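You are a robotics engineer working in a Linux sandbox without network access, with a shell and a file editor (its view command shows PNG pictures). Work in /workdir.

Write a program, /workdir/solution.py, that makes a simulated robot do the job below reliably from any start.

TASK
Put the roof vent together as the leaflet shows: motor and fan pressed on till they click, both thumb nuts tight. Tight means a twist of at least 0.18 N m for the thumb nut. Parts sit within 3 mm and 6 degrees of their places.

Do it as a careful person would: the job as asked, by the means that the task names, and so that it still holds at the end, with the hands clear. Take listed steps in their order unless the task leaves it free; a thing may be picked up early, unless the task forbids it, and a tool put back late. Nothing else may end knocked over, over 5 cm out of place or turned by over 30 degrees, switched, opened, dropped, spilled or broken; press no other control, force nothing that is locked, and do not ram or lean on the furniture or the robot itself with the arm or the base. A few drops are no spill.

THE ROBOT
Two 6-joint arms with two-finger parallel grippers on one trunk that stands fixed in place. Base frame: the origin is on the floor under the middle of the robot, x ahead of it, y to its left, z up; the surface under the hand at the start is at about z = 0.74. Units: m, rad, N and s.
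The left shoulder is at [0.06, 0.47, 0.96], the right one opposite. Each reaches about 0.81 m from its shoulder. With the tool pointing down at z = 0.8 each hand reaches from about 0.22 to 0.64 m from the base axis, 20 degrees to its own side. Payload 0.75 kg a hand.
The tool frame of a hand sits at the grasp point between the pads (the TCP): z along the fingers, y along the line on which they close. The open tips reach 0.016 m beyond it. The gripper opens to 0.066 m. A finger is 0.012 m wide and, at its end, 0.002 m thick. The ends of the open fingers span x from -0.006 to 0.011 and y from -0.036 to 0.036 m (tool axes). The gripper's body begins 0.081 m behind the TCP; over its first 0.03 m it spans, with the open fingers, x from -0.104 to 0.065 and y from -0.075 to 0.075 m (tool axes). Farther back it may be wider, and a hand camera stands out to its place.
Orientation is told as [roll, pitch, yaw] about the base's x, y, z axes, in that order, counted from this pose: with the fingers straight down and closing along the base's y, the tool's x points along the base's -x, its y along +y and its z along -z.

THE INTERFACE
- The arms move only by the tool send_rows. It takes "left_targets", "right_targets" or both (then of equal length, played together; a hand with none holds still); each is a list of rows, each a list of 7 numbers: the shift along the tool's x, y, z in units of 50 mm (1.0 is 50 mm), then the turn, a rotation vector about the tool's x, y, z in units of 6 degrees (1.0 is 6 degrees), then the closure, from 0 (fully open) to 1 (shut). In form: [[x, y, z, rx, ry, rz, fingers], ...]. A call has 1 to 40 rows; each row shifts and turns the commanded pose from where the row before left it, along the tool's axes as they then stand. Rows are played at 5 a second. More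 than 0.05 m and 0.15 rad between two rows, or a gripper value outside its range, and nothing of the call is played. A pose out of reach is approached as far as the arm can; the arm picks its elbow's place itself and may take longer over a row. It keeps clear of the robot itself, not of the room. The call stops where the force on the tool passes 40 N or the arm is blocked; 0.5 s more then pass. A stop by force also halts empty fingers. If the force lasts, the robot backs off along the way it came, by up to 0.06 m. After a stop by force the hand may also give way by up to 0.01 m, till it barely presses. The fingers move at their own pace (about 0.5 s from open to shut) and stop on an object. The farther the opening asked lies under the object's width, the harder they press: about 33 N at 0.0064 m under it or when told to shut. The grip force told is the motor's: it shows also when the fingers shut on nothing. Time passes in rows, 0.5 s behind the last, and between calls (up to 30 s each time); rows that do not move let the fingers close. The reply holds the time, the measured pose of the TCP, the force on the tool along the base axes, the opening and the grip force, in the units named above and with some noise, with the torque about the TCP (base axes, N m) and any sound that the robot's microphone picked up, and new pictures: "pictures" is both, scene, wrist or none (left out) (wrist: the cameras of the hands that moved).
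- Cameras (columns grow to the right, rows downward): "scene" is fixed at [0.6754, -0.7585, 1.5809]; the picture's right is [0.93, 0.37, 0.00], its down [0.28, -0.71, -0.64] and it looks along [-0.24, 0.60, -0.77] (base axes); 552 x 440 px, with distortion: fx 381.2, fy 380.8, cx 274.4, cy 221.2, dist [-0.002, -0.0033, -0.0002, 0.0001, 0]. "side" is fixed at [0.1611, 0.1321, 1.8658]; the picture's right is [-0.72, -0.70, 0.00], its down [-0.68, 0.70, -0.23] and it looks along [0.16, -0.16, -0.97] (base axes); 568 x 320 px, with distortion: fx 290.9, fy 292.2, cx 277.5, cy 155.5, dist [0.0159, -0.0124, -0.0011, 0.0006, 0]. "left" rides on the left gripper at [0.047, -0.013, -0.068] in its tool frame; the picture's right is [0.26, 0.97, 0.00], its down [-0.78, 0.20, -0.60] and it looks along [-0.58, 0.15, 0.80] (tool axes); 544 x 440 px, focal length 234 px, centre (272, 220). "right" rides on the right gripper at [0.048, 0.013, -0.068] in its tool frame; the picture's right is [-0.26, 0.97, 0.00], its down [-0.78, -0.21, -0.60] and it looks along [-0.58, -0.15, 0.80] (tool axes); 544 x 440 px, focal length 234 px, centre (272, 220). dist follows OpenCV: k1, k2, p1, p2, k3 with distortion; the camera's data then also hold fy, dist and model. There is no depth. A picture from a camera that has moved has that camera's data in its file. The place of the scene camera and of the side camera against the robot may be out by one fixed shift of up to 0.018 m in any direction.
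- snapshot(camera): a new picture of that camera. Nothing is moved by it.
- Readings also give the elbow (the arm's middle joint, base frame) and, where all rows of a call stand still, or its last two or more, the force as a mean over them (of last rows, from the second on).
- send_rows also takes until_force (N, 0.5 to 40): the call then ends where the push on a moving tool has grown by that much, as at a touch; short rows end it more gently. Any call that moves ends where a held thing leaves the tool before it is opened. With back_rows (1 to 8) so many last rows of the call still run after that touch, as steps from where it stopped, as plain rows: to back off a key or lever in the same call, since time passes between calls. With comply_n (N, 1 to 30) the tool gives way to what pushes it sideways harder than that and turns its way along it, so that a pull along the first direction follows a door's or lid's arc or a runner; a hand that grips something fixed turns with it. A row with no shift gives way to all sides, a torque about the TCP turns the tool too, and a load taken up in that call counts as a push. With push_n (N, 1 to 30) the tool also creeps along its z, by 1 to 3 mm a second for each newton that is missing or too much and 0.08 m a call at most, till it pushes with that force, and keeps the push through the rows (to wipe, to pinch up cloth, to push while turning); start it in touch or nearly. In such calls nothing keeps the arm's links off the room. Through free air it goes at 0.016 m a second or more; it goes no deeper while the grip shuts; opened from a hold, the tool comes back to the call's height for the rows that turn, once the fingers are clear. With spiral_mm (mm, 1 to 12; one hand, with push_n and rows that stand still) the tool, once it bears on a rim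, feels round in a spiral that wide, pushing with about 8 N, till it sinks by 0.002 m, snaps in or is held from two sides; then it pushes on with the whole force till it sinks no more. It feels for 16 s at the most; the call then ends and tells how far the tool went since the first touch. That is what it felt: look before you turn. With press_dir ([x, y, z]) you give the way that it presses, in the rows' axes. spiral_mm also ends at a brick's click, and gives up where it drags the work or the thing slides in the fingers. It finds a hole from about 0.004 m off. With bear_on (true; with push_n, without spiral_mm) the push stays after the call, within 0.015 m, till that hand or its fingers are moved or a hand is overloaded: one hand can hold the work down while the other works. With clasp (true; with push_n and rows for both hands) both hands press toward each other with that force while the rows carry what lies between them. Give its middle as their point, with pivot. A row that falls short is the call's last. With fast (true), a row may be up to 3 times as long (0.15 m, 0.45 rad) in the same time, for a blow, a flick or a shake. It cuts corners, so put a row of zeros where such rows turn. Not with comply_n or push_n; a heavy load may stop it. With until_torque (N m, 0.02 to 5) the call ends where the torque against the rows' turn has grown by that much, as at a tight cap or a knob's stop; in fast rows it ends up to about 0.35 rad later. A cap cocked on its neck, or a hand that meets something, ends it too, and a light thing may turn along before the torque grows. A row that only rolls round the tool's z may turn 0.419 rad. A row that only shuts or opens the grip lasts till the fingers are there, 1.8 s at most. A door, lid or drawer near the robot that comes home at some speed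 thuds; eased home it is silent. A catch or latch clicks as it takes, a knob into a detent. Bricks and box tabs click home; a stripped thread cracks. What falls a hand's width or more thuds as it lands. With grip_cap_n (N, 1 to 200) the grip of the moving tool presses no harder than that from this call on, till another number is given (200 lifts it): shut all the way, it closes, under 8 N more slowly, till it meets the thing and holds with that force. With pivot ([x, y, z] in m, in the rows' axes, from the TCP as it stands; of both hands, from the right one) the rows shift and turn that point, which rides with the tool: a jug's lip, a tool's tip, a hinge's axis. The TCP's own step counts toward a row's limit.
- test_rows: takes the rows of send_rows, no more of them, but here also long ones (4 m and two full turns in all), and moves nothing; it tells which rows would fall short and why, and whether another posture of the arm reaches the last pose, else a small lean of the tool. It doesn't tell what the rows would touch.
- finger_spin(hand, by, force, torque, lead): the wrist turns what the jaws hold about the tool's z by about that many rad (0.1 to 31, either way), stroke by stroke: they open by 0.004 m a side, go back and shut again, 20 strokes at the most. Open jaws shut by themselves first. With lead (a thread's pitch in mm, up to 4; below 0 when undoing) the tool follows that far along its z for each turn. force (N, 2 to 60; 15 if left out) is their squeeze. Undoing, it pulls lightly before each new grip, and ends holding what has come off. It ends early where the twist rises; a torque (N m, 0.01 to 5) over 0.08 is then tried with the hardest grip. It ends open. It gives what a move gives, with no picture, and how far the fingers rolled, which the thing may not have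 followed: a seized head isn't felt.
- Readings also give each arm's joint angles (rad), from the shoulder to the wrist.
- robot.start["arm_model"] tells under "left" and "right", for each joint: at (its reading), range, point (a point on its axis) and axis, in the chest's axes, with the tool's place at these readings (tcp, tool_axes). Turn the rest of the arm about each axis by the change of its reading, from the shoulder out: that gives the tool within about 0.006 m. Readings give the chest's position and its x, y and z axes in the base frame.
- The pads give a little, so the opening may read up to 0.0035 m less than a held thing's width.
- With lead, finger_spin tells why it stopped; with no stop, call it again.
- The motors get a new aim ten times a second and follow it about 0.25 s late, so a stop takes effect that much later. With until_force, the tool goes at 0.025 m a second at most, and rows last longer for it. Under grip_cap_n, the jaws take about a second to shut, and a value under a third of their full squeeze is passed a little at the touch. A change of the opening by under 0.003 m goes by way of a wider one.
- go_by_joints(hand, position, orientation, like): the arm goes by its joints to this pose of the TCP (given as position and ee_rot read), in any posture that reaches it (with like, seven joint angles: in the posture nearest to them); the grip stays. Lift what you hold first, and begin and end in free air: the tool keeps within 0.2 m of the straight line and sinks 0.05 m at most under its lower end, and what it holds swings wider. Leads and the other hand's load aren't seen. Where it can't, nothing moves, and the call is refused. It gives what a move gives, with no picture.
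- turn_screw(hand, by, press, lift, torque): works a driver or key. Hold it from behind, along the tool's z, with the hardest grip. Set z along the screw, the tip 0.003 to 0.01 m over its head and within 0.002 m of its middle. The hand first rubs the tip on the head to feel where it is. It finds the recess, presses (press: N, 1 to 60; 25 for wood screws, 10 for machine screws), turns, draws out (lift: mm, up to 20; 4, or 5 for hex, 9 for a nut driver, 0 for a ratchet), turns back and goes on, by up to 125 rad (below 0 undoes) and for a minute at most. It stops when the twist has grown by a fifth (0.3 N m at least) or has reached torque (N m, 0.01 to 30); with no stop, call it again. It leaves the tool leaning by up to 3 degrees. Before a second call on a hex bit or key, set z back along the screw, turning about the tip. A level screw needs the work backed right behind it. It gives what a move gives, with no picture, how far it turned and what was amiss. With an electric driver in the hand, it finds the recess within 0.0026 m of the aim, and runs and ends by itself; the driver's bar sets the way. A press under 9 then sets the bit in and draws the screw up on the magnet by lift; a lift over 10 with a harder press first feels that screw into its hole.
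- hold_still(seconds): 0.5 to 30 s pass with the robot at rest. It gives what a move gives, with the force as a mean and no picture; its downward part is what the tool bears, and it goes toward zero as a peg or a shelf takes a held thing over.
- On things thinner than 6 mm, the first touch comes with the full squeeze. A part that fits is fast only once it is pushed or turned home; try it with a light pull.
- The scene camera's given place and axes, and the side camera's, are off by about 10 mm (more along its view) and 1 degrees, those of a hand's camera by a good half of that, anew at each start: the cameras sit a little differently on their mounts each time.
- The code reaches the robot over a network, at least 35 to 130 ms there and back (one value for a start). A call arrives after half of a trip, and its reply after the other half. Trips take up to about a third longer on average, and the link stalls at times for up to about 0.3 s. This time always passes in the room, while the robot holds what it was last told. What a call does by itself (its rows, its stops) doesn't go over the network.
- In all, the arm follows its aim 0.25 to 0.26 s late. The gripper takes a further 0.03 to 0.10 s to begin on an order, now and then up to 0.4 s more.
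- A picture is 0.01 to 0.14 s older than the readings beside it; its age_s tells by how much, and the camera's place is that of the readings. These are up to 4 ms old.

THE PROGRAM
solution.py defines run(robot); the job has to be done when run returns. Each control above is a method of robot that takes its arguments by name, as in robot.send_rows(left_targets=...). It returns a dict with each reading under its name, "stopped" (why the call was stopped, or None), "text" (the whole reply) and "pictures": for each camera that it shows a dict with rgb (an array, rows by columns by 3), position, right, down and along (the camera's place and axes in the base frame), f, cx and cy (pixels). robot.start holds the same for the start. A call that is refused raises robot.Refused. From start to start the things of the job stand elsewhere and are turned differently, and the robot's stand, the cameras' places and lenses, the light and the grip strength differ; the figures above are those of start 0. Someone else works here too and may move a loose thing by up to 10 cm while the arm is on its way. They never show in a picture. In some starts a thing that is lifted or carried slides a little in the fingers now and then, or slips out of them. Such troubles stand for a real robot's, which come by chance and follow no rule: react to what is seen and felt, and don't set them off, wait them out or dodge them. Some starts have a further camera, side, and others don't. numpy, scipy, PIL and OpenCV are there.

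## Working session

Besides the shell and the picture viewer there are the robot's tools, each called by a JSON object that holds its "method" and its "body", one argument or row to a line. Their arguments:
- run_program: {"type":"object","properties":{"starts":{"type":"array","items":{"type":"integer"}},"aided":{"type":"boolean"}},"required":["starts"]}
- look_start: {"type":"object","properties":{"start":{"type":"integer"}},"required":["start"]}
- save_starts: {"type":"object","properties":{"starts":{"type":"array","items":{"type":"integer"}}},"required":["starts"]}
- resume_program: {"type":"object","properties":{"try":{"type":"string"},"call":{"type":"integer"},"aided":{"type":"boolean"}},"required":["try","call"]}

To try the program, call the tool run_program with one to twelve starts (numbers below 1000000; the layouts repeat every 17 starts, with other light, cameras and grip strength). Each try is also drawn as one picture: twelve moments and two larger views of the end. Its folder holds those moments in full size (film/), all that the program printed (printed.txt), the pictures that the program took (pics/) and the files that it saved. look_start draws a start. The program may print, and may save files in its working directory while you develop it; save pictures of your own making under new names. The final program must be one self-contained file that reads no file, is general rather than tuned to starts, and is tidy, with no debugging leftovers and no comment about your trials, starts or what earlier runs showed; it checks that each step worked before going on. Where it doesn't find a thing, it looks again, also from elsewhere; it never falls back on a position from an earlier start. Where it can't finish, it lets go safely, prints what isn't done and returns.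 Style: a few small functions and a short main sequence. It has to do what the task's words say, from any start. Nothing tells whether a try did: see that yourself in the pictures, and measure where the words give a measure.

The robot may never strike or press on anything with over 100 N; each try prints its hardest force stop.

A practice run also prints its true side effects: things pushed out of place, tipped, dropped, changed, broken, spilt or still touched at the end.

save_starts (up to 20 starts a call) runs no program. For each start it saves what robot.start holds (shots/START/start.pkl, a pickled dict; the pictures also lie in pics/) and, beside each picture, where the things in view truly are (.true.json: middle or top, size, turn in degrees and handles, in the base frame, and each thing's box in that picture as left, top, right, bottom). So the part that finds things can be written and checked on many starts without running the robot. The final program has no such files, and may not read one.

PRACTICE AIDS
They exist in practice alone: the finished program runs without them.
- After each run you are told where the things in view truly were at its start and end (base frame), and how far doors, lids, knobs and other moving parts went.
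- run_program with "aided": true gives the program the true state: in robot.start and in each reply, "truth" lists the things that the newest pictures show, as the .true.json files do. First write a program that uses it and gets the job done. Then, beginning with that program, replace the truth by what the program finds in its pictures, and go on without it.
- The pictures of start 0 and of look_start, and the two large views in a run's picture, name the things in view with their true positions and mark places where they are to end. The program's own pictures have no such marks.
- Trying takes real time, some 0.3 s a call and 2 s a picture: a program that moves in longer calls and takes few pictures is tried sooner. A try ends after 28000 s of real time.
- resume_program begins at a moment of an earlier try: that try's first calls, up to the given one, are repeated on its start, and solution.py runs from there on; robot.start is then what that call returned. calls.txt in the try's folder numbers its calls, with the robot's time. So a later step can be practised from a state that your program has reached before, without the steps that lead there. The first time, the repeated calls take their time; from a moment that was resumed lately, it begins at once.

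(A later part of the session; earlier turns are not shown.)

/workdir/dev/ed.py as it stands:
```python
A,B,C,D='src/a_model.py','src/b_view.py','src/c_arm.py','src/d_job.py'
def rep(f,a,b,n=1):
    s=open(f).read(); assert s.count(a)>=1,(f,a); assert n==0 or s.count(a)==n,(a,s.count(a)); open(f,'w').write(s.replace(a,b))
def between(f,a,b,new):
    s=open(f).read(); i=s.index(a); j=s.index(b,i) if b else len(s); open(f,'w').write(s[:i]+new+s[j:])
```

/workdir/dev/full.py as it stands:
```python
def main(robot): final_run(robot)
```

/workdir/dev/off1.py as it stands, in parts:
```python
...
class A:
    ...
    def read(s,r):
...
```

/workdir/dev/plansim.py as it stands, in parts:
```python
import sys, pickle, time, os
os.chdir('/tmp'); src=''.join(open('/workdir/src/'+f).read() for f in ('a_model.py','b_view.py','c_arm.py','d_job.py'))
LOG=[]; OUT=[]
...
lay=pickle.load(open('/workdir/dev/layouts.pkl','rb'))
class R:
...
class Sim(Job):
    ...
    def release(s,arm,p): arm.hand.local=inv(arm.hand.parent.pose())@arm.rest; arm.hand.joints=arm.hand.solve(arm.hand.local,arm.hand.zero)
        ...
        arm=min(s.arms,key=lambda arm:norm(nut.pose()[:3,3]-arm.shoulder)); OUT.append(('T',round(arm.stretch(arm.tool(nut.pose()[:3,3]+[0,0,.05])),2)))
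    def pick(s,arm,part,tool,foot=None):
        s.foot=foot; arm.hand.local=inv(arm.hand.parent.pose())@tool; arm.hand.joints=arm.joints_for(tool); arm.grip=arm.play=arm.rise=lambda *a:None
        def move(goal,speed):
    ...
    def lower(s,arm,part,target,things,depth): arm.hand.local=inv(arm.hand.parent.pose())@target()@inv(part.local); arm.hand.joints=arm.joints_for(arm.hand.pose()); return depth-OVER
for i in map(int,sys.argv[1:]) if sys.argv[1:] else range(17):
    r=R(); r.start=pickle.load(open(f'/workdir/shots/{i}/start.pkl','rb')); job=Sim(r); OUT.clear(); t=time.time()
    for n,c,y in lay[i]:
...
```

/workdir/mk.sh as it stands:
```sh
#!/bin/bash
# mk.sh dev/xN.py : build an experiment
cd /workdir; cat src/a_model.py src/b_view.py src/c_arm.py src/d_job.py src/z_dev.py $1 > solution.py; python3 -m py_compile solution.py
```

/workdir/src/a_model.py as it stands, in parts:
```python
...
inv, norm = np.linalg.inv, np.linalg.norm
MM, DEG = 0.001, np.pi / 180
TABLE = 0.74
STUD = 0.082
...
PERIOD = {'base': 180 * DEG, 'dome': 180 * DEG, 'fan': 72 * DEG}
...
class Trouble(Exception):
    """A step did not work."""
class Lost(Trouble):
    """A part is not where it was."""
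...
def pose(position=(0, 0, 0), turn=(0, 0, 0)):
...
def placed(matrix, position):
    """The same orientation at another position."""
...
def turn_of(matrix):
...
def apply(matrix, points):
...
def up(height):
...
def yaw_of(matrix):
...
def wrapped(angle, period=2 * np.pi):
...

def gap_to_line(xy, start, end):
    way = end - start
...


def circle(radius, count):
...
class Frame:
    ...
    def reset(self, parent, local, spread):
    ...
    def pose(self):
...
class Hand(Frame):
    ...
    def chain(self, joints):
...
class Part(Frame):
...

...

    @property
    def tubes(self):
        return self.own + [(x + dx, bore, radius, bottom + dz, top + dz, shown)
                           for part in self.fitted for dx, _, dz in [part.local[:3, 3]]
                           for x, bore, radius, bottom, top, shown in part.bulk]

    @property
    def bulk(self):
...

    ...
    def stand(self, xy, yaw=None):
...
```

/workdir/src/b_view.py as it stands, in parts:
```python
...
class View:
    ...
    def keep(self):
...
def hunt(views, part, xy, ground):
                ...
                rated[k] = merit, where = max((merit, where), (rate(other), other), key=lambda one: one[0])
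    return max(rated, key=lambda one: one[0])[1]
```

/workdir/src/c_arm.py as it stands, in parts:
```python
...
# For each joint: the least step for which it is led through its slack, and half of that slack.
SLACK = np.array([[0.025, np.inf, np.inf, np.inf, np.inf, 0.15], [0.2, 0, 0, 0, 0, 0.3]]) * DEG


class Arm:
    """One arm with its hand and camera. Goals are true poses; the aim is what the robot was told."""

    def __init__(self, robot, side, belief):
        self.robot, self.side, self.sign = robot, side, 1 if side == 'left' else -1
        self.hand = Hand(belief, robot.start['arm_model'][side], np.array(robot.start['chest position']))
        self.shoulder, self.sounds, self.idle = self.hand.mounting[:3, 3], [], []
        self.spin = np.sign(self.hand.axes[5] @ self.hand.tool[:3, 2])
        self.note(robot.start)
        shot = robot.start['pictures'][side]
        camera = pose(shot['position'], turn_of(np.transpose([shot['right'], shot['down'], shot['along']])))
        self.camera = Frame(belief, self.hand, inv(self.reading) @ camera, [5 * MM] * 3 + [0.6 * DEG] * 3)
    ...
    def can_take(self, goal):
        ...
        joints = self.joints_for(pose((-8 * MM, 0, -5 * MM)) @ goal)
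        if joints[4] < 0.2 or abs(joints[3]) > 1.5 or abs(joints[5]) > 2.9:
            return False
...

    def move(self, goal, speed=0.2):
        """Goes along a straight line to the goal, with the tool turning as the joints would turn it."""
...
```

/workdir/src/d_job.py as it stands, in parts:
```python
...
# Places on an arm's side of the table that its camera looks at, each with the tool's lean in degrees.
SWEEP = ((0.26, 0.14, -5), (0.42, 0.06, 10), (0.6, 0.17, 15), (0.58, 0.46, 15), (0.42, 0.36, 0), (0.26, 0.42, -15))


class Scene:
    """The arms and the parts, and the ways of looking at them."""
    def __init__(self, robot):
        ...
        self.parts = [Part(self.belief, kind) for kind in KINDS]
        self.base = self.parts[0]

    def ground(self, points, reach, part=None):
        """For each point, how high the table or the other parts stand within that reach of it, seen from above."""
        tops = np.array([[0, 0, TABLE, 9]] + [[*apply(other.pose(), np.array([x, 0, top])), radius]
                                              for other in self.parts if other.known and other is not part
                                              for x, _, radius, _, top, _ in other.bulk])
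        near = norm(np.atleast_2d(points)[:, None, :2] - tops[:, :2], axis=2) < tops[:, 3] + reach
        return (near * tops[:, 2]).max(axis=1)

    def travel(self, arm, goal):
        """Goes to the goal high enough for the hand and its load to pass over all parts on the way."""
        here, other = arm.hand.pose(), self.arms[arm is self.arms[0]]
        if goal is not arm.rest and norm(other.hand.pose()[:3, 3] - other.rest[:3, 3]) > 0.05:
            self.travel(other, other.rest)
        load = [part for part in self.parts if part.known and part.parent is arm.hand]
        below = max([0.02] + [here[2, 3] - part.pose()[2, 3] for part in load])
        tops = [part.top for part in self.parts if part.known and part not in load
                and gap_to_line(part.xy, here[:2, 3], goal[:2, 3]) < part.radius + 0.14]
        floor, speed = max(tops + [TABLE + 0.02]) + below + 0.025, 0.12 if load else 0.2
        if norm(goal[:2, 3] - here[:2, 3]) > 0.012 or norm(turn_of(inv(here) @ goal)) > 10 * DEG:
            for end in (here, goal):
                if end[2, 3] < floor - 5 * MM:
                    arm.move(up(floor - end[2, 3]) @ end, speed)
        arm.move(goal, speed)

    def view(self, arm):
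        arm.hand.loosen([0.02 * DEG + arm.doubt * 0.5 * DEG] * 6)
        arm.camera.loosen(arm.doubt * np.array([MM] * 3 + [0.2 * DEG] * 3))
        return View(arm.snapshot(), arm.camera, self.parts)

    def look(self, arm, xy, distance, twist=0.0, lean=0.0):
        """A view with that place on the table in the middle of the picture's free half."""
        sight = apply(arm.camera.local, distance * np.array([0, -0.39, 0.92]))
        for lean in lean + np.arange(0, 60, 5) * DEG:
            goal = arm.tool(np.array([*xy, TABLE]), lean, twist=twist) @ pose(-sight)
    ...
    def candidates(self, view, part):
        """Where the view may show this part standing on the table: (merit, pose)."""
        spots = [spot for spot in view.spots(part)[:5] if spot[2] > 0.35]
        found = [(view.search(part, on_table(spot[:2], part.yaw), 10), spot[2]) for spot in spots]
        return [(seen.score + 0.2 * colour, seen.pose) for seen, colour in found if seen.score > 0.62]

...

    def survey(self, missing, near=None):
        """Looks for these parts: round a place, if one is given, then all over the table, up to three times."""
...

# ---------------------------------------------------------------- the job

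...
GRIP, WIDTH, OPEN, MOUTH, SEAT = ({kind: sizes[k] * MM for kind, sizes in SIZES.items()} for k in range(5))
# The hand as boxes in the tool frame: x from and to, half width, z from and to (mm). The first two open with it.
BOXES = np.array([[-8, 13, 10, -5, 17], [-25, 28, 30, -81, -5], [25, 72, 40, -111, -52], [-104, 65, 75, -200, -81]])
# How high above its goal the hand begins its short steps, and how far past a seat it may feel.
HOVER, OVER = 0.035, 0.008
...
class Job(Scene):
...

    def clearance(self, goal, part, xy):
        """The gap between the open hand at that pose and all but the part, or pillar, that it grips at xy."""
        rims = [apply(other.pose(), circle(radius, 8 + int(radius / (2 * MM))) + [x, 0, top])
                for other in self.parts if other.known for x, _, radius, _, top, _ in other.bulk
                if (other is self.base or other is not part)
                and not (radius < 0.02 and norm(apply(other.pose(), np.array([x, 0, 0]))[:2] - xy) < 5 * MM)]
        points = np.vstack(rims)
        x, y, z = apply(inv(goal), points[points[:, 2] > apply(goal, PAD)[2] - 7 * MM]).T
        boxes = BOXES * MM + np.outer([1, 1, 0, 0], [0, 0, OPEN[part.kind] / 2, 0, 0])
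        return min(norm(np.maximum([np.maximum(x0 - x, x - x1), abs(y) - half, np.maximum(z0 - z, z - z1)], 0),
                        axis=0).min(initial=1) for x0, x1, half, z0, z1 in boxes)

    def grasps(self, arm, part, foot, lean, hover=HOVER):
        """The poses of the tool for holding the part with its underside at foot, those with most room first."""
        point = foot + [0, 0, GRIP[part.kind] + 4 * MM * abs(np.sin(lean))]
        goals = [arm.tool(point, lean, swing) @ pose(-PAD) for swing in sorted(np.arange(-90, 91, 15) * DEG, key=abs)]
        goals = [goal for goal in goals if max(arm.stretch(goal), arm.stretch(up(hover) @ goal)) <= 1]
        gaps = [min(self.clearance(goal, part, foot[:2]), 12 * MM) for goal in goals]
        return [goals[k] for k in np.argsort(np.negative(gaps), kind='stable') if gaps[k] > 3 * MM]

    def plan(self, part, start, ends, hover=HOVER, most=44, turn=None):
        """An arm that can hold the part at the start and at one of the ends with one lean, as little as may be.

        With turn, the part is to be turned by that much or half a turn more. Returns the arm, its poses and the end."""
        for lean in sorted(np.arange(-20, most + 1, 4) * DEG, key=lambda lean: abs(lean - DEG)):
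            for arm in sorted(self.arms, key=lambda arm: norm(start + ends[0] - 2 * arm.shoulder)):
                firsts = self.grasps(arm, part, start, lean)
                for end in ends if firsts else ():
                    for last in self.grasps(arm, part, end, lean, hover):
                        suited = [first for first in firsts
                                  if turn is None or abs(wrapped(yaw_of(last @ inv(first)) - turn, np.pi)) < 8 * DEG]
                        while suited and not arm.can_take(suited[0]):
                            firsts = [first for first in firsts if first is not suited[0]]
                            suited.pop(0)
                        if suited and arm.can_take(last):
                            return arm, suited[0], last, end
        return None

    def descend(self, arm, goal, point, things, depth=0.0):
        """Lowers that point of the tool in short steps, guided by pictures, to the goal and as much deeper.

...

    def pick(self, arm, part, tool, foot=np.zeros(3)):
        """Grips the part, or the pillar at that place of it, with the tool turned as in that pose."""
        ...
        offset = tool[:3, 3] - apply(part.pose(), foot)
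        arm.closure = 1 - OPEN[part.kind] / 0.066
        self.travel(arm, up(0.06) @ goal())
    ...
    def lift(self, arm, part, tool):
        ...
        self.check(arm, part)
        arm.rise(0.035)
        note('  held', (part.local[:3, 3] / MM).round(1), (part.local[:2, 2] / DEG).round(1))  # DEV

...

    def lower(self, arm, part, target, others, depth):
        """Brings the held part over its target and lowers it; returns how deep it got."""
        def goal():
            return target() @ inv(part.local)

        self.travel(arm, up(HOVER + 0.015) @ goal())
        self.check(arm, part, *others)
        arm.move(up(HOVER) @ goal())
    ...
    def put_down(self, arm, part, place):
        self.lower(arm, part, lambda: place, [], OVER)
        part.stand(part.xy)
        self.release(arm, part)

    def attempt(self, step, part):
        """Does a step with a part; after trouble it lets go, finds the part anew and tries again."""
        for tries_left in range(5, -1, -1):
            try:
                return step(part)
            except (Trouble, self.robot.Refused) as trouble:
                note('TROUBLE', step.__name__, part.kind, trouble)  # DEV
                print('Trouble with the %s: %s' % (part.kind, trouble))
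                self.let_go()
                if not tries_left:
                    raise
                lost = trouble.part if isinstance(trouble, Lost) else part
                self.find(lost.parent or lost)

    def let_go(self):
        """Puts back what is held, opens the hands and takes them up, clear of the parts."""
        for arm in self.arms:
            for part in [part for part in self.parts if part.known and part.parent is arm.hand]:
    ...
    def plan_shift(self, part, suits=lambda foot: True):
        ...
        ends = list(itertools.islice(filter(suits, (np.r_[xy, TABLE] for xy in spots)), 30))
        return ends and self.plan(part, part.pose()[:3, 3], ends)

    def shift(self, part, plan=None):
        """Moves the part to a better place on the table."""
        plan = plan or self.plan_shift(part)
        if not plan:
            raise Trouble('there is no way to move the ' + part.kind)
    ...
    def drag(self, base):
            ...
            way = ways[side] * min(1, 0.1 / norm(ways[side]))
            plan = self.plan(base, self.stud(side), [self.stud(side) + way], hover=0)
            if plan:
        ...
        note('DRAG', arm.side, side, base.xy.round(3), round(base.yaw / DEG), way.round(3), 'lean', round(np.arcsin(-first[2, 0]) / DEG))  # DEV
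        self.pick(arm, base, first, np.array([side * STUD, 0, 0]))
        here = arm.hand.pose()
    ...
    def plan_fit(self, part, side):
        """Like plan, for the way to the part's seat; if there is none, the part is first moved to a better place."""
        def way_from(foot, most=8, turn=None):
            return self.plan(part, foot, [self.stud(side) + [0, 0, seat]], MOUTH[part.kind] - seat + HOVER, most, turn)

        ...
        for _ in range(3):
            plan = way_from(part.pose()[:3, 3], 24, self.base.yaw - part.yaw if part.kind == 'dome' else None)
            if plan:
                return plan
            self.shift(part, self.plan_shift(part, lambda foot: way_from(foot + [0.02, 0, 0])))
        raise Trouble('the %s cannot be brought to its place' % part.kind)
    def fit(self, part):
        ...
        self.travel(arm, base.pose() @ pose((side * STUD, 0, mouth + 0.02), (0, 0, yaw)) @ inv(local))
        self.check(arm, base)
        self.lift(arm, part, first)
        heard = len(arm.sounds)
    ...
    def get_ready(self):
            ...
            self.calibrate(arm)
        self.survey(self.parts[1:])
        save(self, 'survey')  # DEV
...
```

```bash
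cd /workdir && grep -H -E "TROUBLE" runs/02[5-9]*/notes.txt runs/03*/notes.txt | cut -c6-190; python3 dev/moved.py $(ls runs | grep -E '^03[135]') 2>&1 | cut -c1-260
```

```text
028_start0/notes.txt:#157 TROUBLE shift spacer there is no way to move the spacer
028_start0/notes.txt:#614 TROUBLE fit dome stopped in row 3 (right hand): the held thing left the tool; the commanded pose is now the measured one
028_start0/notes.txt:#647 TROUBLE fit dome stopped in row 2 (right hand): the held thing left the tool; the commanded pose is now the measured one
028_start0/notes.txt:#831 TROUBLE fit dome the dome would not go on
028_start14/notes.txt:#728 TROUBLE fit nut the hand did not get round the nut
028_start14/notes.txt:#816 TROUBLE fit nut the hand did not get round the nut
028_start14/notes.txt:#904 TROUBLE fit nut the hand did not get round the nut
028_start14/notes.txt:#992 TROUBLE fit nut the hand did not get round the nut
028_start14/notes.txt:#1080 TROUBLE fit nut the hand did not get round the nut
028_start5/notes.txt:#198 TROUBLE shift screen the hand did not get round the screen
028_start5/notes.txt:#272 TROUBLE drag base stopped in row 11 (left hand): the held thing left the tool; the commanded pose is now the measured one
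028_start5/notes.txt:#1285 TROUBLE tighten nut a nut did not get tight
031_start0/notes.txt:#56 TROUBLE shift nut the nut is not where it was
031_start0/notes.txt:#236 TROUBLE fit screen the hand did not get round the screen
031_start8/notes.txt:#214 TROUBLE shift nut the nut is not where it was
031_start8/notes.txt:#834 TROUBLE fit screen the screen cannot be brought to its place
031_start8/notes.txt:#1645 TROUBLE fit nut the nut would not go on
033_start103/notes.txt:#1161 TROUBLE tighten nut the base is not where it was
033_start104/notes.txt:#379 TROUBLE fit motor stopped in row 3 (left hand): the held thing left the tool; the commanded pose is now the measured one
033_start113/notes.txt:#62 TROUBLE shift spacer the spacer is not where it was
033_start113/notes.txt:#81 TROUBLE shift spacer the spacer is not where it was
033_start113/notes.txt:#160 TROUBLE shift spacer the spacer is not where it was
033_start113/notes.txt:#313 TROUBLE shift nut the nut is not where it was
033_start113/notes.txt:#1276 TROUBLE fit dome the dome is not where it was
033_start113/notes.txt:#1366 TROUBLE fit nut the nut is not where it was
033_start114/notes.txt:#531 TROUBLE fit screen the screen is not where it was
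033_start114/notes.txt:#625 TROUBLE fit screen the base is not where it was
033_start114/notes.txt:#839 TROUBLE fit screen the screen would not go on
033_start114/notes.txt:#962 TROUBLE fit screen the base is not where it was
033_start114/notes.txt:#1030 TROUBLE fit screen the screen is not where it was
033_start115/notes.txt:#635 TROUBLE fit motor the motor is not where it was
033_start115/notes.txt:#722 TROUBLE fit fan the fan is not where it was
035_start124/notes.txt:#437 TROUBLE fit screen the screen is not where it was
035_start127/notes.txt:#258 TROUBLE shift nut stopped in row 1 (right hand): the held thing left the tool; the commanded pose is now the measured one
035_start133/notes.txt:#114 TROUBLE shift nut the nut is not where it was
035_start134/notes.txt:#711 TROUBLE fit nut the nut is not where it was
037_start0/notes.txt:#90 TROUBLE shift nut stopped in row 1 (left hand): the held thing left the tool; the commanded pose is now the measured one
037_start4/notes.txt:#894 TROUBLE <lambda> dome stopped in row 1 (right hand): the held thing left the tool; the commanded pose is now the measured one
037_start5/notes.txt:#58 TROUBLE shift motor the motor is not where it was
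037_start6/notes.txt:#125 TROUBLE shift nut the nut is not where it was
037_start7/notes.txt:#575 TROUBLE <lambda> motor the motor is not where it was
037_start8/notes.txt:#380 TROUBLE drag base a pose is out of reach
start0 56 shift nut the nut is not where it was | 16:(313 23 747 -31 0) (299 -160 747 30 0) 55:(312 17 748 -31 1) (299 -160 747 30 0) 56:(302 -48 747 -24 0) (299 -160 747 30 0)
start0 236 fit screen the hand did not get round the scr | 196:(498 261 749 87 0)
start8 214 shift nut the nut is not where it was | 174:(428 -177 747 36 0) (440 -300 747 62 0) 214:(363 -228 747 39 0) (440 -300 747 62 0)
start8 834 fit screen the screen cannot be brought to it | 820:(550 160 755 -104 1) 821:(550 160 752 -104 1) 822:(549 160 749 -104 0) 825:(549 161 749 -104 0)
start8 1645 fit nut the nut would not go on | 1644:(318 90 880 95 3) (440 -300 747 62 0) 1645:(318 85 883 96 2) (440 -300 747 62 0) 1646:(316 82 895 96 1) (440 -300 747 62 0) 1647:(303 -219 900 46 1) (440 -300 747 62 0)
start103 1161 tighten nut the base is not where it was | 1131:(384 20 795 -89 0) 1133:(384 20 794 -89 0) 1136:(385 20 794 -90 0) 1157:(410 42 794 -67 0)
start104 379 fit motor stopped in row 3 (left hand): the h | 376:(309 217 777 -140 1) 377:(309 216 783 -140 1) 378:(311 230 761 -151 1) 379:(312 231 760 -151 0)
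start113 62 shift spacer the spacer is not where it was | 22:(304 -288 760 74 0) (375 -47 760 119 0)
start113 81 shift spacer the spacer is not where it was | 41:(304 -288 760 74 0) (375 -47 760 119 0)
start113 160 shift spacer the spacer is not where it was | 142:(304 -262 766 78 0) (375 -47 760 119 0) 143:(305 -263 763 77 0) (375 -47 760 119 0) 144:(303 -263 760 77 0) (375 -47 760 119 0) 145:(303 -262 760 77 0) (375 -47 760 119 0)
start113 313 shift nut the nut is not where it was | 273:(421 -494 747 -23 0) (440 -82 747 142 0)
start113 1276 fit dome the dome is not where it was | 1236:(562 -259 765 112 0)
start113 1366 fit nut the nut is not where it was | 1326:(421 -494 747 -23 0) (381 -207 747 136 0)
start114 531 fit screen the screen is not where it was | 491:(612 391 749 -90 0)
start114 625 fit screen the base is not where it was | 615:(383 -4 794 -128 0) 620:(383 -6 794 -128 0) 621:(384 -7 795 -128 0) 622:(384 -9 794 -128 0)
start114 839 fit screen the screen would not go on | 838:(390 -8 805 128 1) 839:(388 -2 803 128 2) 840:(385 2 874 128 4) 841:(596 401 885 -96 3)
start114 962 fit screen the base is not where it was | 947:(382 -7 794 -128 0) 952:(381 -7 795 -128 0) 953:(380 -7 794 -128 0) 960:(379 -6 794 -128 0)
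start114 1030 fit screen the screen is not where it was | 990:(600 400 749 -98 0)
start115 635 fit motor the motor is not where it was | 595:(296 183 760 55 0)
start115 722 fit fan the fan is not where it was | 682:(411 266 753 54 0)
start124 437 fit screen the screen is not where it was | 397:(516 217 749 -82 0) 436:(473 195 749 -82 0) 437:(439 178 749 -82 0)
start127 258 shift nut stopped in row 1 (right hand): the  | 254:(424 -181 774 36 2) (440 -300 747 62 0) 255:(418 -186 870 36 4) (440 -300 747 62 0) 256:(306 -202 880 30 1) (440 -300 747 62 0) 257:(305 -201 747 -5 0) (440 -300 747 62 0)
start133 114 shift nut the nut is not where it was | 74:(225 100 747 134 0) (333 -10 747 80 0) 113:(227 94 748 134 0) (333 -10 747 80 0) 114:(249 37 747 133 0) (333 -10 747 80 0)
start134 711 fit nut the nut is not where it was | 682:(374 93 848 -160 0) (315 -347 747 131 0) 683:(373 93 848 -160 0) (315 -347 747 131 0) 706:(373 93 848 -160 0) (313 -353 748 131 0) 707:(373 93 848 -160 0) (286 -424 747 134 0)
```

```bash
cd /workdir && cat > /tmp/e.py <<'EOF'
import sys; sys.path.insert(0,'dev')
from ed import *
# --- model
rep(A,'''    @property
    def xy(self):
''','''    @property
    def upright(self):
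        return self.pose()[2, 2] > np.cos(4 * DEG)

    @property
    def xy(self):
''')
# --- arm
rep(C,'''SLACK = np.array([[0.025, np.inf, np.inf, np.inf, np.inf, 0.15], [0.2, 0, 0, 0, 0, 0.3]]) * DEG
''','''SLACK = np.array([[0.025, np.inf, np.inf, np.inf, np.inf, 0.15], [0.2, 0, 0, 0, 0, 0.3]]) * DEG
# The hand as boxes in the tool frame: x from and to, half width, z from and to (mm). The first two open with it.
BOXES = np.array([[-8, 13, 10, -5, 17], [-25, 28, 30, -81, -5], [25, 72, 40, -111, -52], [-104, 65, 75, -200, -81]])


def boxes(opening):
    return BOXES * MM + np.outer([1, 1, 0, 0], [0, 0, opening / 2, 0, 0])


def hull(opening):
    """Points all over the hand behind its fingertips, in the tool frame."""
    return np.vstack([list(itertools.product(np.linspace(x0, x1, 5), np.linspace(-half, half, 5), ends))
                      for x0, x1, half, *ends in boxes(opening)[1:]])
''')
rep(C,'''        if joints[4] < 0.2 or abs(joints[3]) > 1.5 or abs(joints[5]) > 2.9:''','''        if not 0.2 < joints[4] < 2.1 or abs(joints[3]) > 1.5 or abs(joints[5]) > 2.9:''')
rep(C,'''    def move(self, goal, speed=0.2):''','''    def way(self, goal):
        """The poses that the tool passes when it moves to the goal."""
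        hand = self.hand
        turns = np.linspace(hand.joints, self.joints_for(self.within_reach(goal)), 30) + hand.offsets
        return [placed(hand.parent.pose() @ hand.chain(joints)[0], point)
                for joints, point in zip(turns, np.linspace(hand.pose()[:3, 3], goal[:3, 3], 30))]

    def move(self, goal, speed=0.2):''')
# --- scene
rep(D,'''(0.26, 0.42, -15))
''','''(0.26, 0.42, -15))
# The gap that a load keeps to what it is carried over.
GAP = 0.028
''')
rep(D,'''        self.base = self.parts[0]
''','''        self.base, self.twists = self.parts[0], itertools.cycle((0, 35, -35))

    def missing(self):
        return [part for part in self.parts if not part.known and part not in self.base.fitted]
''')
between(D,'    def ground(self','    def view(self, arm)','''    def ground(self, points, reach, part=None):
        """For each point, how high the table or the other parts stand within that reach of it, seen from above."""
        tops = np.array([[0, 0, TABLE, 9]] + [
            [*apply(other.pose(), np.array([x, 0, top])) + [0, 0, radius * norm(other.pose()[:2, 2])], radius]
            for other in self.parts if other.known and other is not part for x, _, radius, _, top, _ in other.bulk])
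        near = norm(np.atleast_2d(points)[:, None, :2] - tops[:, :2], axis=2) < tops[:, 3] + reach
        return (near * tops[:, 2]).max(axis=1)

    def travel(self, arm, goal):
        """Takes the hand to the goal, well above all parts on the way."""
        way = arm.way(goal)
        self.make_way(arm, goal)
        floor = self.ground(np.array(way)[:, :3, 3], 0.14).max() + 0.045
        for end in () if is_near(way[0], goal) else (way[0], goal):
            if end[2, 3] < floor - 5 * MM:
                arm.move(up(floor - end[2, 3]) @ end)
        arm.move(goal)

    def carry(self, arm, part, goal):
        """Takes the hand with the part to the goal, in steps no higher than the things on the way demand."""
        way, body = arm.way(goal), np.vstack([hull(arm.hand.opening), part.rims(part.local)])
        least = [tool[2, 3] + (self.ground(points, 0.02, part) - points[:, 2]).max() + GAP
                 for tool in way for points in [apply(tool, body)]]
        levels = np.r_[way[0][2, 3], np.maximum(least[:-1], least[1:]), goal[2, 3]]
        level, *levels = np.minimum(np.maximum.accumulate(levels), np.maximum.accumulate(levels[::-1])[::-1])
        for tool, wanted in () if is_near(way[0], goal) else zip(way, levels):
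            if abs(wanted - level) > 5 * MM:
                arm.move(up(level - tool[2, 3]) @ tool, 0.12)
                arm.move(up(wanted - tool[2, 3]) @ tool, 0.12)
                level = wanted
        arm.move(goal, 0.12)

''')
rep(D,'''        way = arm.way(goal)
        self.make_way(arm, goal)
''','''        way, other = arm.way(goal), self.arms[arm is self.arms[0]]
        if goal is not arm.rest and norm(other.hand.pose()[:3, 3] - other.rest[:3, 3]) > 0.05:
            self.travel(other, other.rest)
''')
rep(A,'''def gap_to_line(''','''def is_near(one, other):
    """Whether two poses differ by little but their heights."""
    return norm((one - other)[:2, 3]) < 0.012 and norm(turn_of(inv(one) @ other)) < 10 * DEG


def gap_to_line(''')
rep(D,'''        """Where the view may show this part standing on the table: (merit, pose)."""''','''        """Where the view may show this part standing on the table: (merit, pose, kind)."""''')
rep(D,'''seen.pose) for seen, colour in found''','''seen.pose, part.kind) for seen, colour in found''')
between(D,'    def survey(self','# ---------------------------------------------------------------- the job','''    def adopt(self, found):
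        """Takes the missing parts to stand at the best of the candidates."""
        for merit, seen, kind in sorted(found, key=lambda candidate: -candidate[0]):
            part = next((part for part in self.missing() if part.kind == kind), None)
            if part and self.is_free(seen[:2, 3], part):
                part.stand(seen[:2, 3], part.yaw + wrapped(yaw_of(seen) - part.yaw, PERIOD.get(kind, DEG)))
                note('  found', kind, round(merit, 2), part.xy.round(3), round(part.yaw / DEG))  # DEV

    def sweep(self):
        """Views all over the table, each time with the hands turned another way."""
        twist = next(self.twists)
        return (self.look(arm, (x, y * arm.sign), 0.36, twist * DEG, lean * DEG)
                for arm in self.arms[::-1] for x, y, lean in SWEEP)

    def survey(self):
        """Finds all parts that stand on the table."""
        found = []
        for _ in range(3):
            for view in self.sweep():
                for part in {part.kind: part for part in self.missing()}.values():
                    found += self.candidates(view, part)
            self.adopt(found)
            if not self.missing():
                return
        raise Trouble('not to be seen: ' + ', '.join(part.kind for part in self.missing()))

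    def locate(self, part, xy):
        """Looks round a place from several sides for the part, standing or fallen; tells whether it is there."""
        arm, views = self.arms[int(xy[1] < 0)], []
        for twist in (0, 55, -55):
            view = self.look(arm, xy, 0.32 + 0.6 * part.radius, twist * DEG, 10 * DEG)
            self.adopt([candidate for candidate in self.candidates(view, part) if candidate[0] > 0.82])
            if part.known:
                return True
            views.append(view.keep())
        where = hunt(views, part, xy, self.ground(xy, part.radius + 0.02)[0])
        note('  hunted', part.kind, xy.round(3), where[:3, 3].round(3), where[:3, 2].round(2), [round(view.match(part, where, 1).score, 2) for view in views], true_of(self.robot, part.kind))  # DEV
        if np.mean([view.match(part, where, 1).score for view in views]) < 0.48:
            return False
        part.reset(None, where, [5 * MM] * 3 + [8 * DEG] * 3)
        part.known = True
        for twist in (35, -35):
            self.look(arm, part.xy, 0.25 + part.radius, twist * DEG)
            self.check(arm, part)
        note('  located', part.kind, part.pose()[:3, 3].round(3), part.pose()[:3, 2].round(2))  # DEV
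        if part.upright and part.pose()[2, 3] < TABLE + 3 * MM:
            part.stand(part.xy)
        return True

    def find(self, part):
        """Looks for a part that has been moved or has fallen: at its last place, then at spots of its colour."""
        part.known = False
        if self.locate(part, part.xy):
            return
        spots = np.vstack([view.spots(part) for view in self.sweep()])
        spots = [spot[:2] for spot in spots[np.argsort(-spots[:, 2])] if self.is_free(spot[:2], part)]
        spots = [xy for k, xy in enumerate(spots) if all(norm(xy - better) > 0.04 for better in spots[:k])]
        note('  spots', np.round(spots, 2).tolist())  # DEV
        if not any(self.locate(part, xy) for xy in spots[:3]):
            raise Lost(part)


''')
# --- job
between(D,'# The hand as boxes','# How high above its goal','')
between(D,'    def clearance(self','    def descend(self','''    def clearance(self, goal, part, xy):
        """The gap between the open hand at that pose and all but the part, or pillar, that it grips at xy."""
        rims = [apply(other.pose(), circle(radius, 8 + int(radius / (2 * MM))) + [x, 0, top - lower])
                for other in self.parts if other.known for x, _, radius, _, top, _ in other.bulk
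                if (other is self.base or other is not part)
                and not (radius < 0.02 and norm(apply(other.pose(), np.array([x, 0, 0]))[:2] - xy) < 5 * MM)
                for lower in np.arange(0, top, 0.03)]
        points = np.vstack(rims)
        x, y, z = apply(inv(goal), points[points[:, 2] > apply(goal, PAD)[2] - 7 * MM]).T
        return min(norm(np.maximum([np.maximum(x0 - x, x - x1), abs(y) - half, np.maximum(z0 - z, z - z1)], 0),
                        axis=0).min(initial=1) for x0, x1, half, z0, z1 in boxes(OPEN[part.kind]))

    def grasps(self, arm, part, where, lean, hover=HOVER):
        """The poses of the tool for holding the part when it has that pose, those with most room first."""
        point, (x, y, z) = apply(where, np.array([0, 0, GRIP[part.kind]])), where[:3, 2]
        toward, tilt, swings = np.arctan2(y, x), np.arctan2(np.hypot(x, y), z), np.arange(-90, 91, 15) * DEG
        if tilt > 10 * DEG:
            swings = wrapped(toward - arm.heading(point) + np.arange(0, 360, 15) * DEG)
        tip = pose(point, tilt * np.array([-np.sin(toward), np.cos(toward), 0])) @ pose(-point)
        goals = [tip @ arm.tool(point, lean, swing) @ pose(-PAD) for swing in sorted(swings, key=abs)]
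        goals = [up(4 * MM * norm(goal[:2, 2])) @ goal for goal in goals if abs(goal[2, 1]) < 0.25]
        goals = [goal for goal in goals if max(arm.stretch(goal), arm.stretch(up(hover) @ goal)) <= 1
                 and apply(goal, hull(OPEN[part.kind]))[:, 2].min() > TABLE + 3 * MM]
        gaps = [min(self.clearance(goal, part, point[:2]), 12 * MM) for goal in goals]
        return [goals[k] for k in np.argsort(np.negative(gaps), kind='stable') if gaps[k] > 3 * MM]

    def plan(self, part, start, ends, hover=HOVER, most=56, turn=None):
        """An arm that can hold the part in its pose at the start and upright at one of the ends, leaning little.

        With turn, the part is to be turned by that much or half a turn more. Returns the arm, its poses and the end."""
        for lean in sorted(np.arange(-most, most + 1, 4) * DEG, key=lambda lean: abs(lean - DEG)):
            for arm in sorted(self.arms, key=lambda arm: norm(start[:3, 3] + ends[0] - 2 * arm.shoulder)):
                firsts = self.grasps(arm, part, start, lean)
                for end in ends:
                    for last in self.grasps(arm, part, pose(end), lean, hover) if firsts else ():
                        suited = [first for first in firsts
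                                  if turn is None or abs(wrapped(yaw_of(last @ inv(first)) - turn, np.pi)) < 8 * DEG]
                        while suited and not arm.can_take(suited[0]):
                            firsts = [first for first in firsts if first is not suited[0]]
                            suited.pop(0)
                        if suited and arm.can_take(last):
                            return arm, suited[0], last, end
        return None

''')
between(D,'    def pick(self','        arm.closure = 1 - OPEN','''    def pick(self, arm, part, tool):
        """Grips the part where the tool at that pose holds it, and with the tool turned so."""
        def goal():
            return placed(tool, apply(part.pose(), point)) @ pose(-PAD)

        point = apply(inv(part.pose()) @ tool, PAD)
''')
rep(D,'''        arm.rise(0.035)
''','''        arm.rise(GAP)
''')
rep(D,'''    def lower(self, arm, part, target, others, depth):
        """Brings the held part over its target and lowers it; returns how deep it got."""
        def goal():
            return target() @ inv(part.local)

        self.travel(arm, up(HOVER + 0.015) @ goal())
''','''    def lower(self, arm, part, target, others, depth):
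        """Brings the held part over its target and lowers it; returns how deep it got."""
        def goal():
            return target() @ inv(part.local)

        self.carry(arm, part, up(HOVER + 0.015) @ goal())
''')
rep(D,'''        self.lower(arm, part, lambda: place, [], OVER)
''','''        self.carry(arm, part, up(GAP) @ place @ inv(part.local))
        self.descend(arm, lambda: place @ inv(part.local), part.local[:3, 3], [part], OVER)
''')
between(D,'    def attempt(self','    def let_go','''    def attempt(self, step, part):
        """Does a step with a part; after trouble it lets go, finds the part anew and tries again."""
        for tries_left in range(5, -1, -1):
            try:
                for lost in self.missing():
                    self.find(lost)
                return step(part)
            except (Trouble, self.robot.Refused) as trouble:
                note('TROUBLE', step.__name__, part.kind, trouble)  # DEV
                print('Trouble with the %s: %s' % (part.kind, trouble))
                self.let_go()
                if not tries_left:
                    raise
                lost = trouble.part if isinstance(trouble, Lost) else part
                (lost.parent or lost).known = False

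''')
rep(D,'''self.plan(part, part.pose()[:3, 3], ends)''','''self.plan(part, part.pose(), ends)''')
rep(D,'''        """Moves the part to a better place on the table."""
        plan = plan or self.plan_shift(part)
''','''        """Stands the part at a better place on the table; a spacer that lies may be stood on either end."""
        plan = plan or self.plan_shift(part)
        if not plan and part.kind == 'spacer':
            part.local = part.local @ pose((0, 0, part.height), (np.pi, 0, 0))
            plan = self.plan_shift(part)
''')
rep(D,'''plan = self.plan(base, self.stud(side), [self.stud(side) + way], hover=0)''','''plan = self.plan(base, pose(self.stud(side)), [self.stud(side) + way], hover=0)''')
rep(D,'''self.pick(arm, base, first, np.array([side * STUD, 0, 0]))''','''self.pick(arm, base, first)''')
rep(D,'''        def way_from(foot, most=8, turn=None):
            return self.plan(part, foot, [''','''        def way_from(at, most=8, turn=None):
            return self.plan(part, at, [''')
rep(D,'''            plan = way_from(part.pose()[:3, 3], 24, self.base.yaw - part.yaw if part.kind == 'dome' else None)''','''            plan = part.upright and way_from(part.pose(), 24, self.base.yaw - part.yaw if part.kind == 'dome' else None)''')
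rep(D,'''way_from(foot + [0.02, 0, 0])''','''way_from(pose(foot + [0.02, 0, 0]))''')
rep(D,'''        self.check(arm, base)
        self.lift(arm, part, first)''','''        self.check(arm, base)
        self.lift(arm, part, part.pose() @ inv(local))''')
rep(D,'''self.survey(self.parts[1:])''','''self.survey()''')
rep(B,'''    return max(rated, key=lambda one: one[0])[1]''','''    best = max(rated, key=lambda one: one[0])[1]
    return max([best] + [view.search(part, best, 0).pose for view in views], key=rate)''')
EOF
python3 /tmp/e.py && ./mk.sh dev/full.py && awk 'length>120 && !/# DEV$/ {print FILENAME": "FNR}' src/[a-d]*.py
```

```text
(no output)
```

```bash
cd /workdir && cat > /tmp/e.py <<'EOF'
import sys; sys.path.insert(0,'dev')
from ed import *
rep(B,'''    return max([best] + [view.search(part, best, 0).pose for view in views], key=rate)''','''    return max((best @ pose(turn=(0, 0, yaw)) for yaw in np.arange(0, PERIOD.get(part.kind, DEG), 2 * DEG)), key=rate)''')
rep(D,'''                firsts = self.grasps(arm, part, start, lean)
''','''                firsts = [first for first in self.grasps(arm, part, start, lean) if first[2, 2] < -0.7]
''')
P='dev/plansim.py'
rep(P,'''    def pick(s,arm,part,tool,foot=None):
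        s.foot=foot;''','''    def put_down(s,arm,part,place): s.lower(arm,part,lambda:place,[],0); part.stand(part.xy); s.release(arm,part)
    def pick(s,arm,part,tool):
        foot=apply(inv(part.pose())@tool,PAD)*[1,0,0];''')
EOF
python3 /tmp/e.py; sed -i "s#/workdir/src/'+f#/workdir/'+os.environ.get('SRC','src')+'/'+f#" dev/plansim.py; git --version 2>/dev/null; (timeout 560 python3 dev/plansim.py 0 1 2 3 4 5 6 7 8 > /tmp/p1.txt 2>&1 & timeout 560 python3 dev/plansim.py 9 10 11 12 13 14 15 16 > /tmp/p2.txt 2>&1; wait); cat /tmp/p1.txt /tmp/p2.txt
```

```text
0 S:nut>29,18l0 Dl8 Dr4 Dl0 @[0.36 0.  ]-77 scL0 moL0 faL0 spR0 spR20 doR4 nuR0 nuL0 T0.9 T0.86 1s
1 S:mot>31,-20r0 S:spa>29,18l0 S:spa>29,-30r0 Dl20 Dr8 S:scr>41,24l0 Dl0 @[0.38 0.01]-67 scL0 moR0 faL0 spL0 spR0 doR16 nuR0 nuR20 T0.94 T0.86 1s
2 S:nut>29,-18r0 S:mot>31,22l0 Dl0 S:nut>39,-18r16 Dr8 Dl0 @[0.36 0.  ]99 scL0 moL0 faL0 spR0 S:spa>29,18r36 spL0 doR0 nuR0 nuR20 T0.89 T0.86 6s
3 S:nut>29,-18r0 S:spa>29,20l0 Dr0 Dl0 @[ 0.36 -0.  ]-89 scL0 moL4 faL0 spL0 spR0 doR0 nuR20 nuR0 T0.87 T0.87 1s
4 S:spa>29,18l0 S:nut>29,-16r0 Dl8 Dr8 Dl0 @[0.37 0.  ]-71 scL0 moL0 faL0 spL0 spR0 doR24 nuR0 nuR20 T0.92 T0.86 1s
5 S:mot>31,24l0 S:nut>35,-22r0 Dl40 Dl16 Dl0 @[0.35 0.  ]-89 scL0 moL0 faL0 spR0 spL0 doR0 nuR20 nuR0 T0.86 T0.86 1s
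6 S:nut>29,20l0 S:nut>33,28l0 Dl0 Dr12 Dl0 @[0.37 0.  ]-75 scL0 moL0 faL0 spR20 spR24 doR4 nuL24 nuL0 T0.91 T0.86 1s
7 S:nut>29,-16r-8 S:spa>29,24l0 Dr0 @[ 0.37 -0.01]69 scL0 moL0 faL0 spL0 spL24 doR4 nuR24 nuR0 T0.93 T0.86 1s
8 S:spa>29,22l0 S:mot>31,32l0 Dr44 Dr16 Dr0 @[ 0.31 -0.01]115 S:scr>51,12l12 scL0 moL0 faL0 spL20 spL0 doR0 nuR8 nuR0 T0.82 T0.86 2s
9 S:mot>29,18l0 S:spa>29,-18r0 Dl8 Dr0 @[ 0.37 -0.  ]-110 scL0 moL0 faL0 spR0 spR24 doR4 nuR0 nuR24 T0.86 T0.93 1s
10 S:spa>29,18l0 Dr20 Dl0 Dr0 @[ 0.34 -0.  ]92 S:scr>55,28l4 scL0 moL0 faL0 spL0 spR0 doR0 nuR16 nuR0 T0.85 T0.86 2s
11 S:spa>29,-18r0 S:nut>37,-20r0 S:mot>29,18l0 Dl40 Dl16 Dl0 @[0.31 0.01]58 S:scr>55,32l12 scL0 moL0 faL0 spR0 spR20 doR0 nuR0 nuR20 T0.83 T0.87 2s
12 S:nut>29,-18r0 S:dom>53,-22r12 S:nut>29,22l0 S:spa>35,26l0 Dl0 Dl0 Dr0 @[0.38 0.01]-118 scL0 moL0 faL0 spR0 spL0 doR8 nuL0 nuR0 T0.94 T0.88 1s
13 S:mot>29,18l0 S:spa>29,-18r0 S:spa>37,18l0 S:nut>45,16l0 Dr36 Dl24 Dl0 @[0.34 0.  ]-95 scL0 moL0 faL0 spR0 spL0 doR0 nuR0 nuL0 T0.84 T0.86 1s
14 S:nut>29,18l8 S:mot>29,-18r0 S:nut>29,26l0 Dl0 Dr4 @[0.37 0.01]-93 scL0 moR0 faL0 spR0 spL0 doR8 nuL20 nuL0 T0.89 T0.88 1s
15 S:spa>29,-22r0 Dl0 @[0.38 0.  ]111 scL0 moL0 faL0 spR0 spL0 doR8 nuR20 nuR0 T0.87 T0.94 1s
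16 S:mot>31,20l0 S:nut>29,-18r0 S:spa>29,-28r0 Dl16 Dr4 Dl0 @[0.37 0.  ]-72 scL0 moL0 faL0 spR20 spR0 doR16 nuR20 nuR0 T0.86 T0.92 1s
```

```bash
cd /workdir && sed -e 's/def pick(s,arm,part,tool):/def pick(s,arm,part,tool,foot=None):/' -e 's/foot=apply(inv(part.pose())@tool,PAD)\*\[1,0,0\];/pass;/' dev/plansim.py > /tmp/plansim_old.py; SRC=src_036 timeout 500 python3 /tmp/plansim_old.py > /tmp/p0.txt 2>&1; cat /tmp/p1.txt /tmp/p2.txt | sed 's/ [0-9]*s$//' > /tmp/pn.txt; sed 's/ [0-9]*s$//' /tmp/p0.txt | diff - /tmp/pn.txt
```

```text
(no output)
```

```bash
cd /workdir && cat > dev/liesim.py <<'EOF'
import sys
src0=open('/workdir/dev/plansim.py').read(); exec(src0[:src0.index('for i in map(int')])
import copy
rng=np.random.default_rng(int(sys.argv[1])); res=[]
_jf=Arm.joints_for
def jf(s,g):
    j=_jf(s,g); m=inv(g)@s.hand.parent.pose()@s.hand.chain(j+s.hand.offsets)[0]
    if s.stretch(g)<1 and (norm(m[:3,3])>1e-3 or norm(turn_of(m))>1e-2): OUT.append(('IKBAD',))
    return j
Arm.joints_for=jf
for n in range(int(sys.argv[2])):
    i=rng.integers(17); r=R(); r.start=pickle.load(open(f'/workdir/shots/{i}/start.pkl','rb')); job=Sim(r)
    for nm,c,y in lay[i]:
        k=nm.split()[-1]; p=next((p for p in job.parts if p.kind==k and not p.known),None)
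        if p: p.stand(np.array(c),y*DEG)
    job.bring_base(); [job.attempt(job.fit,p) for p in job.parts[1:4]]
    p=job.parts[4]
    while 1:
        xy=job.base.xy+rng.normal(0,[.08,.15]) if n%2 else rng.uniform([.22,-.5],[.62,.5]); az=rng.uniform(0,2*np.pi); z=0
        if norm(xy-job.base.xy)<.09 and norm(xy-job.base.xy)>.074 and min(norm(xy-job.stud(s)[:2]) for s in (-1,1))>.032: az=np.arctan2(*(xy-job.base.xy)[::-1])+np.pi/2; z=.007; break
        if job.room(xy,p)>.011 and xy[0]>.2: break
    p.reset(None,pose((*xy,TABLE+.00925+z),(0,0,az))@pose(turn=(0,np.pi/2,0))@pose((0,0,-.02)),[1]*6)
    OUT.clear(); t=time.time()
    try: job.fit(p); ok='ok'
    except Trouble as e: ok='FAIL'
    res.append(ok=='ok')
    print(i,xy.round(2),round(az/DEG),'room %.3f'%job.room(xy,p),ok,' '.join('S>%d,%d%s%d'%(a[3][0]*100+.5,round(a[3][1]*100),a[4][0],a[6]) if a[0]=='SHIFT' else a[0] for a in OUT if a[0]!='IKBAD'),'ikbad',sum(a[0]=='IKBAD' for a in OUT),'%.0fs'%(time.time()-t),flush=True)
print(np.mean(res))
EOF
(timeout 570 python3 dev/liesim.py 1 24 > /tmp/p1.txt 2>&1 & timeout 570 python3 dev/liesim.py 2 24 > /tmp/p2.txt 2>&1; wait); cat /tmp/p1.txt /tmp/p2.txt
```

```text
8 [ 0.6  -0.36] 342 room 0.039 FAIL  ikbad 0 2s
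8 [0.31 0.07] 178 room -0.027 FAIL  ikbad 0 13s
7 [0.61 0.46] 261 room 0.415 ok S>29,48l-42 FIT ikbad 0 2s
13 [0.35 0.32] 224 room 0.120 ok S>29,34l-42 FIT ikbad 0 2s
7 [0.47 0.42] 14 room 0.323 ok S>29,42l-42 FIT ikbad 0 2s
13 [ 0.35 -0.18] 213 room 0.060 ok S>29,-18r-42 FIT ikbad 0 2s
13 [0.56 0.01] 184 room 0.109 FAIL  ikbad 0 3s
4 [0.44 0.05] 124 room -0.023 FAIL  ikbad 0 2s
9 [ 0.3  -0.42] 308 room 0.089 ok S>29,-40r-42 FIT ikbad 0 2s
13 [ 0.26 -0.17] 101 room 0.072 FAIL  ikbad 0 2s
7 [0.48 0.31] 347 room 0.217 ok S>29,30l-34 FIT ikbad 0 2s
3 [0.38 0.18] 322 room 0.076 ok S>29,20l-38 FIT ikbad 0 2s
13 [ 0.46 -0.48] 242 room 0.040 ok S>29,-46r-42 FIT ikbad 0 2s
7 [0.34 0.11] 277 room 0.012 FAIL  ikbad 0 2s
15 [ 0.55 -0.44] 297 room 0.039 ok S>29,-44r-42 FIT ikbad 0 2s
3 [0.39 0.13] 143 room 0.027 FAIL  ikbad 0 2s
8 [ 0.47 -0.12] 261 room 0.051 ok S>47,-10r-42 FIT ikbad 0 1s
0 [ 0.39 -0.13] 359 room 0.024 ok S>29,-24r-38 FIT ikbad 0 12s
1 [ 0.32 -0.43] 93 room 0.039 FAIL  ikbad 0 2s
4 [0.36 0.13] 46 room 0.019 ok S>29,18l-42 FIT ikbad 0 1s
2 [0.39 0.16] 164 room 0.057 ok S>29,18l-38 FIT ikbad 0 2s
6 [0.42 0.23] 262 room 0.080 ok S>39,22l-42 FIT ikbad 0 2s
9 [ 0.4  -0.13] 40 room 0.021 FAIL  ikbad 0 11s
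6 [0.27 0.09] 113 room 0.024 FAIL  ikbad 0 3s
0.5833333333333334
14 [0.34 0.31] 33 room 0.051 ok S>31,34l-42 FIT ikbad 0 2s
4 [0.52 0.18] 68 room 0.115 ok S>49,16l-42 FIT ikbad 0 2s
14 [0.33 0.16] 202 room 0.023 ok S>29,34l-42 FIT ikbad 0 21s
0 [ 0.4  -0.15] 333 room 0.023 ok S>29,-24r-42 FIT ikbad 0 13s
3 [0.3  0.38] 245 room 0.282 ok S>29,40l-42 FIT ikbad 0 2s
8 [0.3  0.12] 310 room 0.022 FAIL  ikbad 0 18s
3 [0.58 0.11] 299 room 0.141 ok S>53,10l-42 FIT ikbad 0 2s
7 [ 0.29 -0.09] 122 room 0.012 FAIL  ikbad 0 6s
13 [ 0.31 -0.4 ] 14 room 0.126 ok S>29,-40r-38 FIT ikbad 0 2s
8 [ 0.39 -0.22] 323 room 0.033 ok S>29,-20r-38 FIT ikbad 0 1s
5 [0.37 0.47] 213 room 0.306 ok S>29,46l-42 FIT ikbad 0 2s
14 [ 0.23 -0.01] 300 room 0.038 ok S>29,-16r42 FIT ikbad 0 3s
6 [0.42 0.44] 270 room 0.160 ok S>29,46l-42 FIT ikbad 0 1s
1 [ 0.28 -0.13] 248 room 0.057 FAIL  ikbad 0 9s
16 [ 0.24 -0.2 ] 334 room 0.036 FAIL  ikbad 0 16s
9 [ 0.36 -0.14] 40 room 0.027 FAIL  ikbad 0 11s
14 [ 0.61 -0.05] 115 room 0.124 FAIL  ikbad 0 2s
0 [ 0.24 -0.04] 327 room 0.022 FAIL  ikbad 0 6s
7 [ 0.24 -0.29] 203 room 0.071 FAIL  ikbad 0 2s
16 [0.33 0.28] 67 room 0.174 ok S>29,26l-42 FIT ikbad 0 1s
1 [0.49 0.4 ] 312 room 0.303 ok S>29,42l-42 FIT ikbad 0 1s
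7 [ 0.45 -0.03] 72 room -0.033 FAIL  ikbad 0 12s
13 [ 0.25 -0.25] 223 room 0.022 FAIL  ikbad 0 2s
10 [ 0.3 -0.2] 218 room 0.016 FAIL  ikbad 0 7s
0.5416666666666666
```

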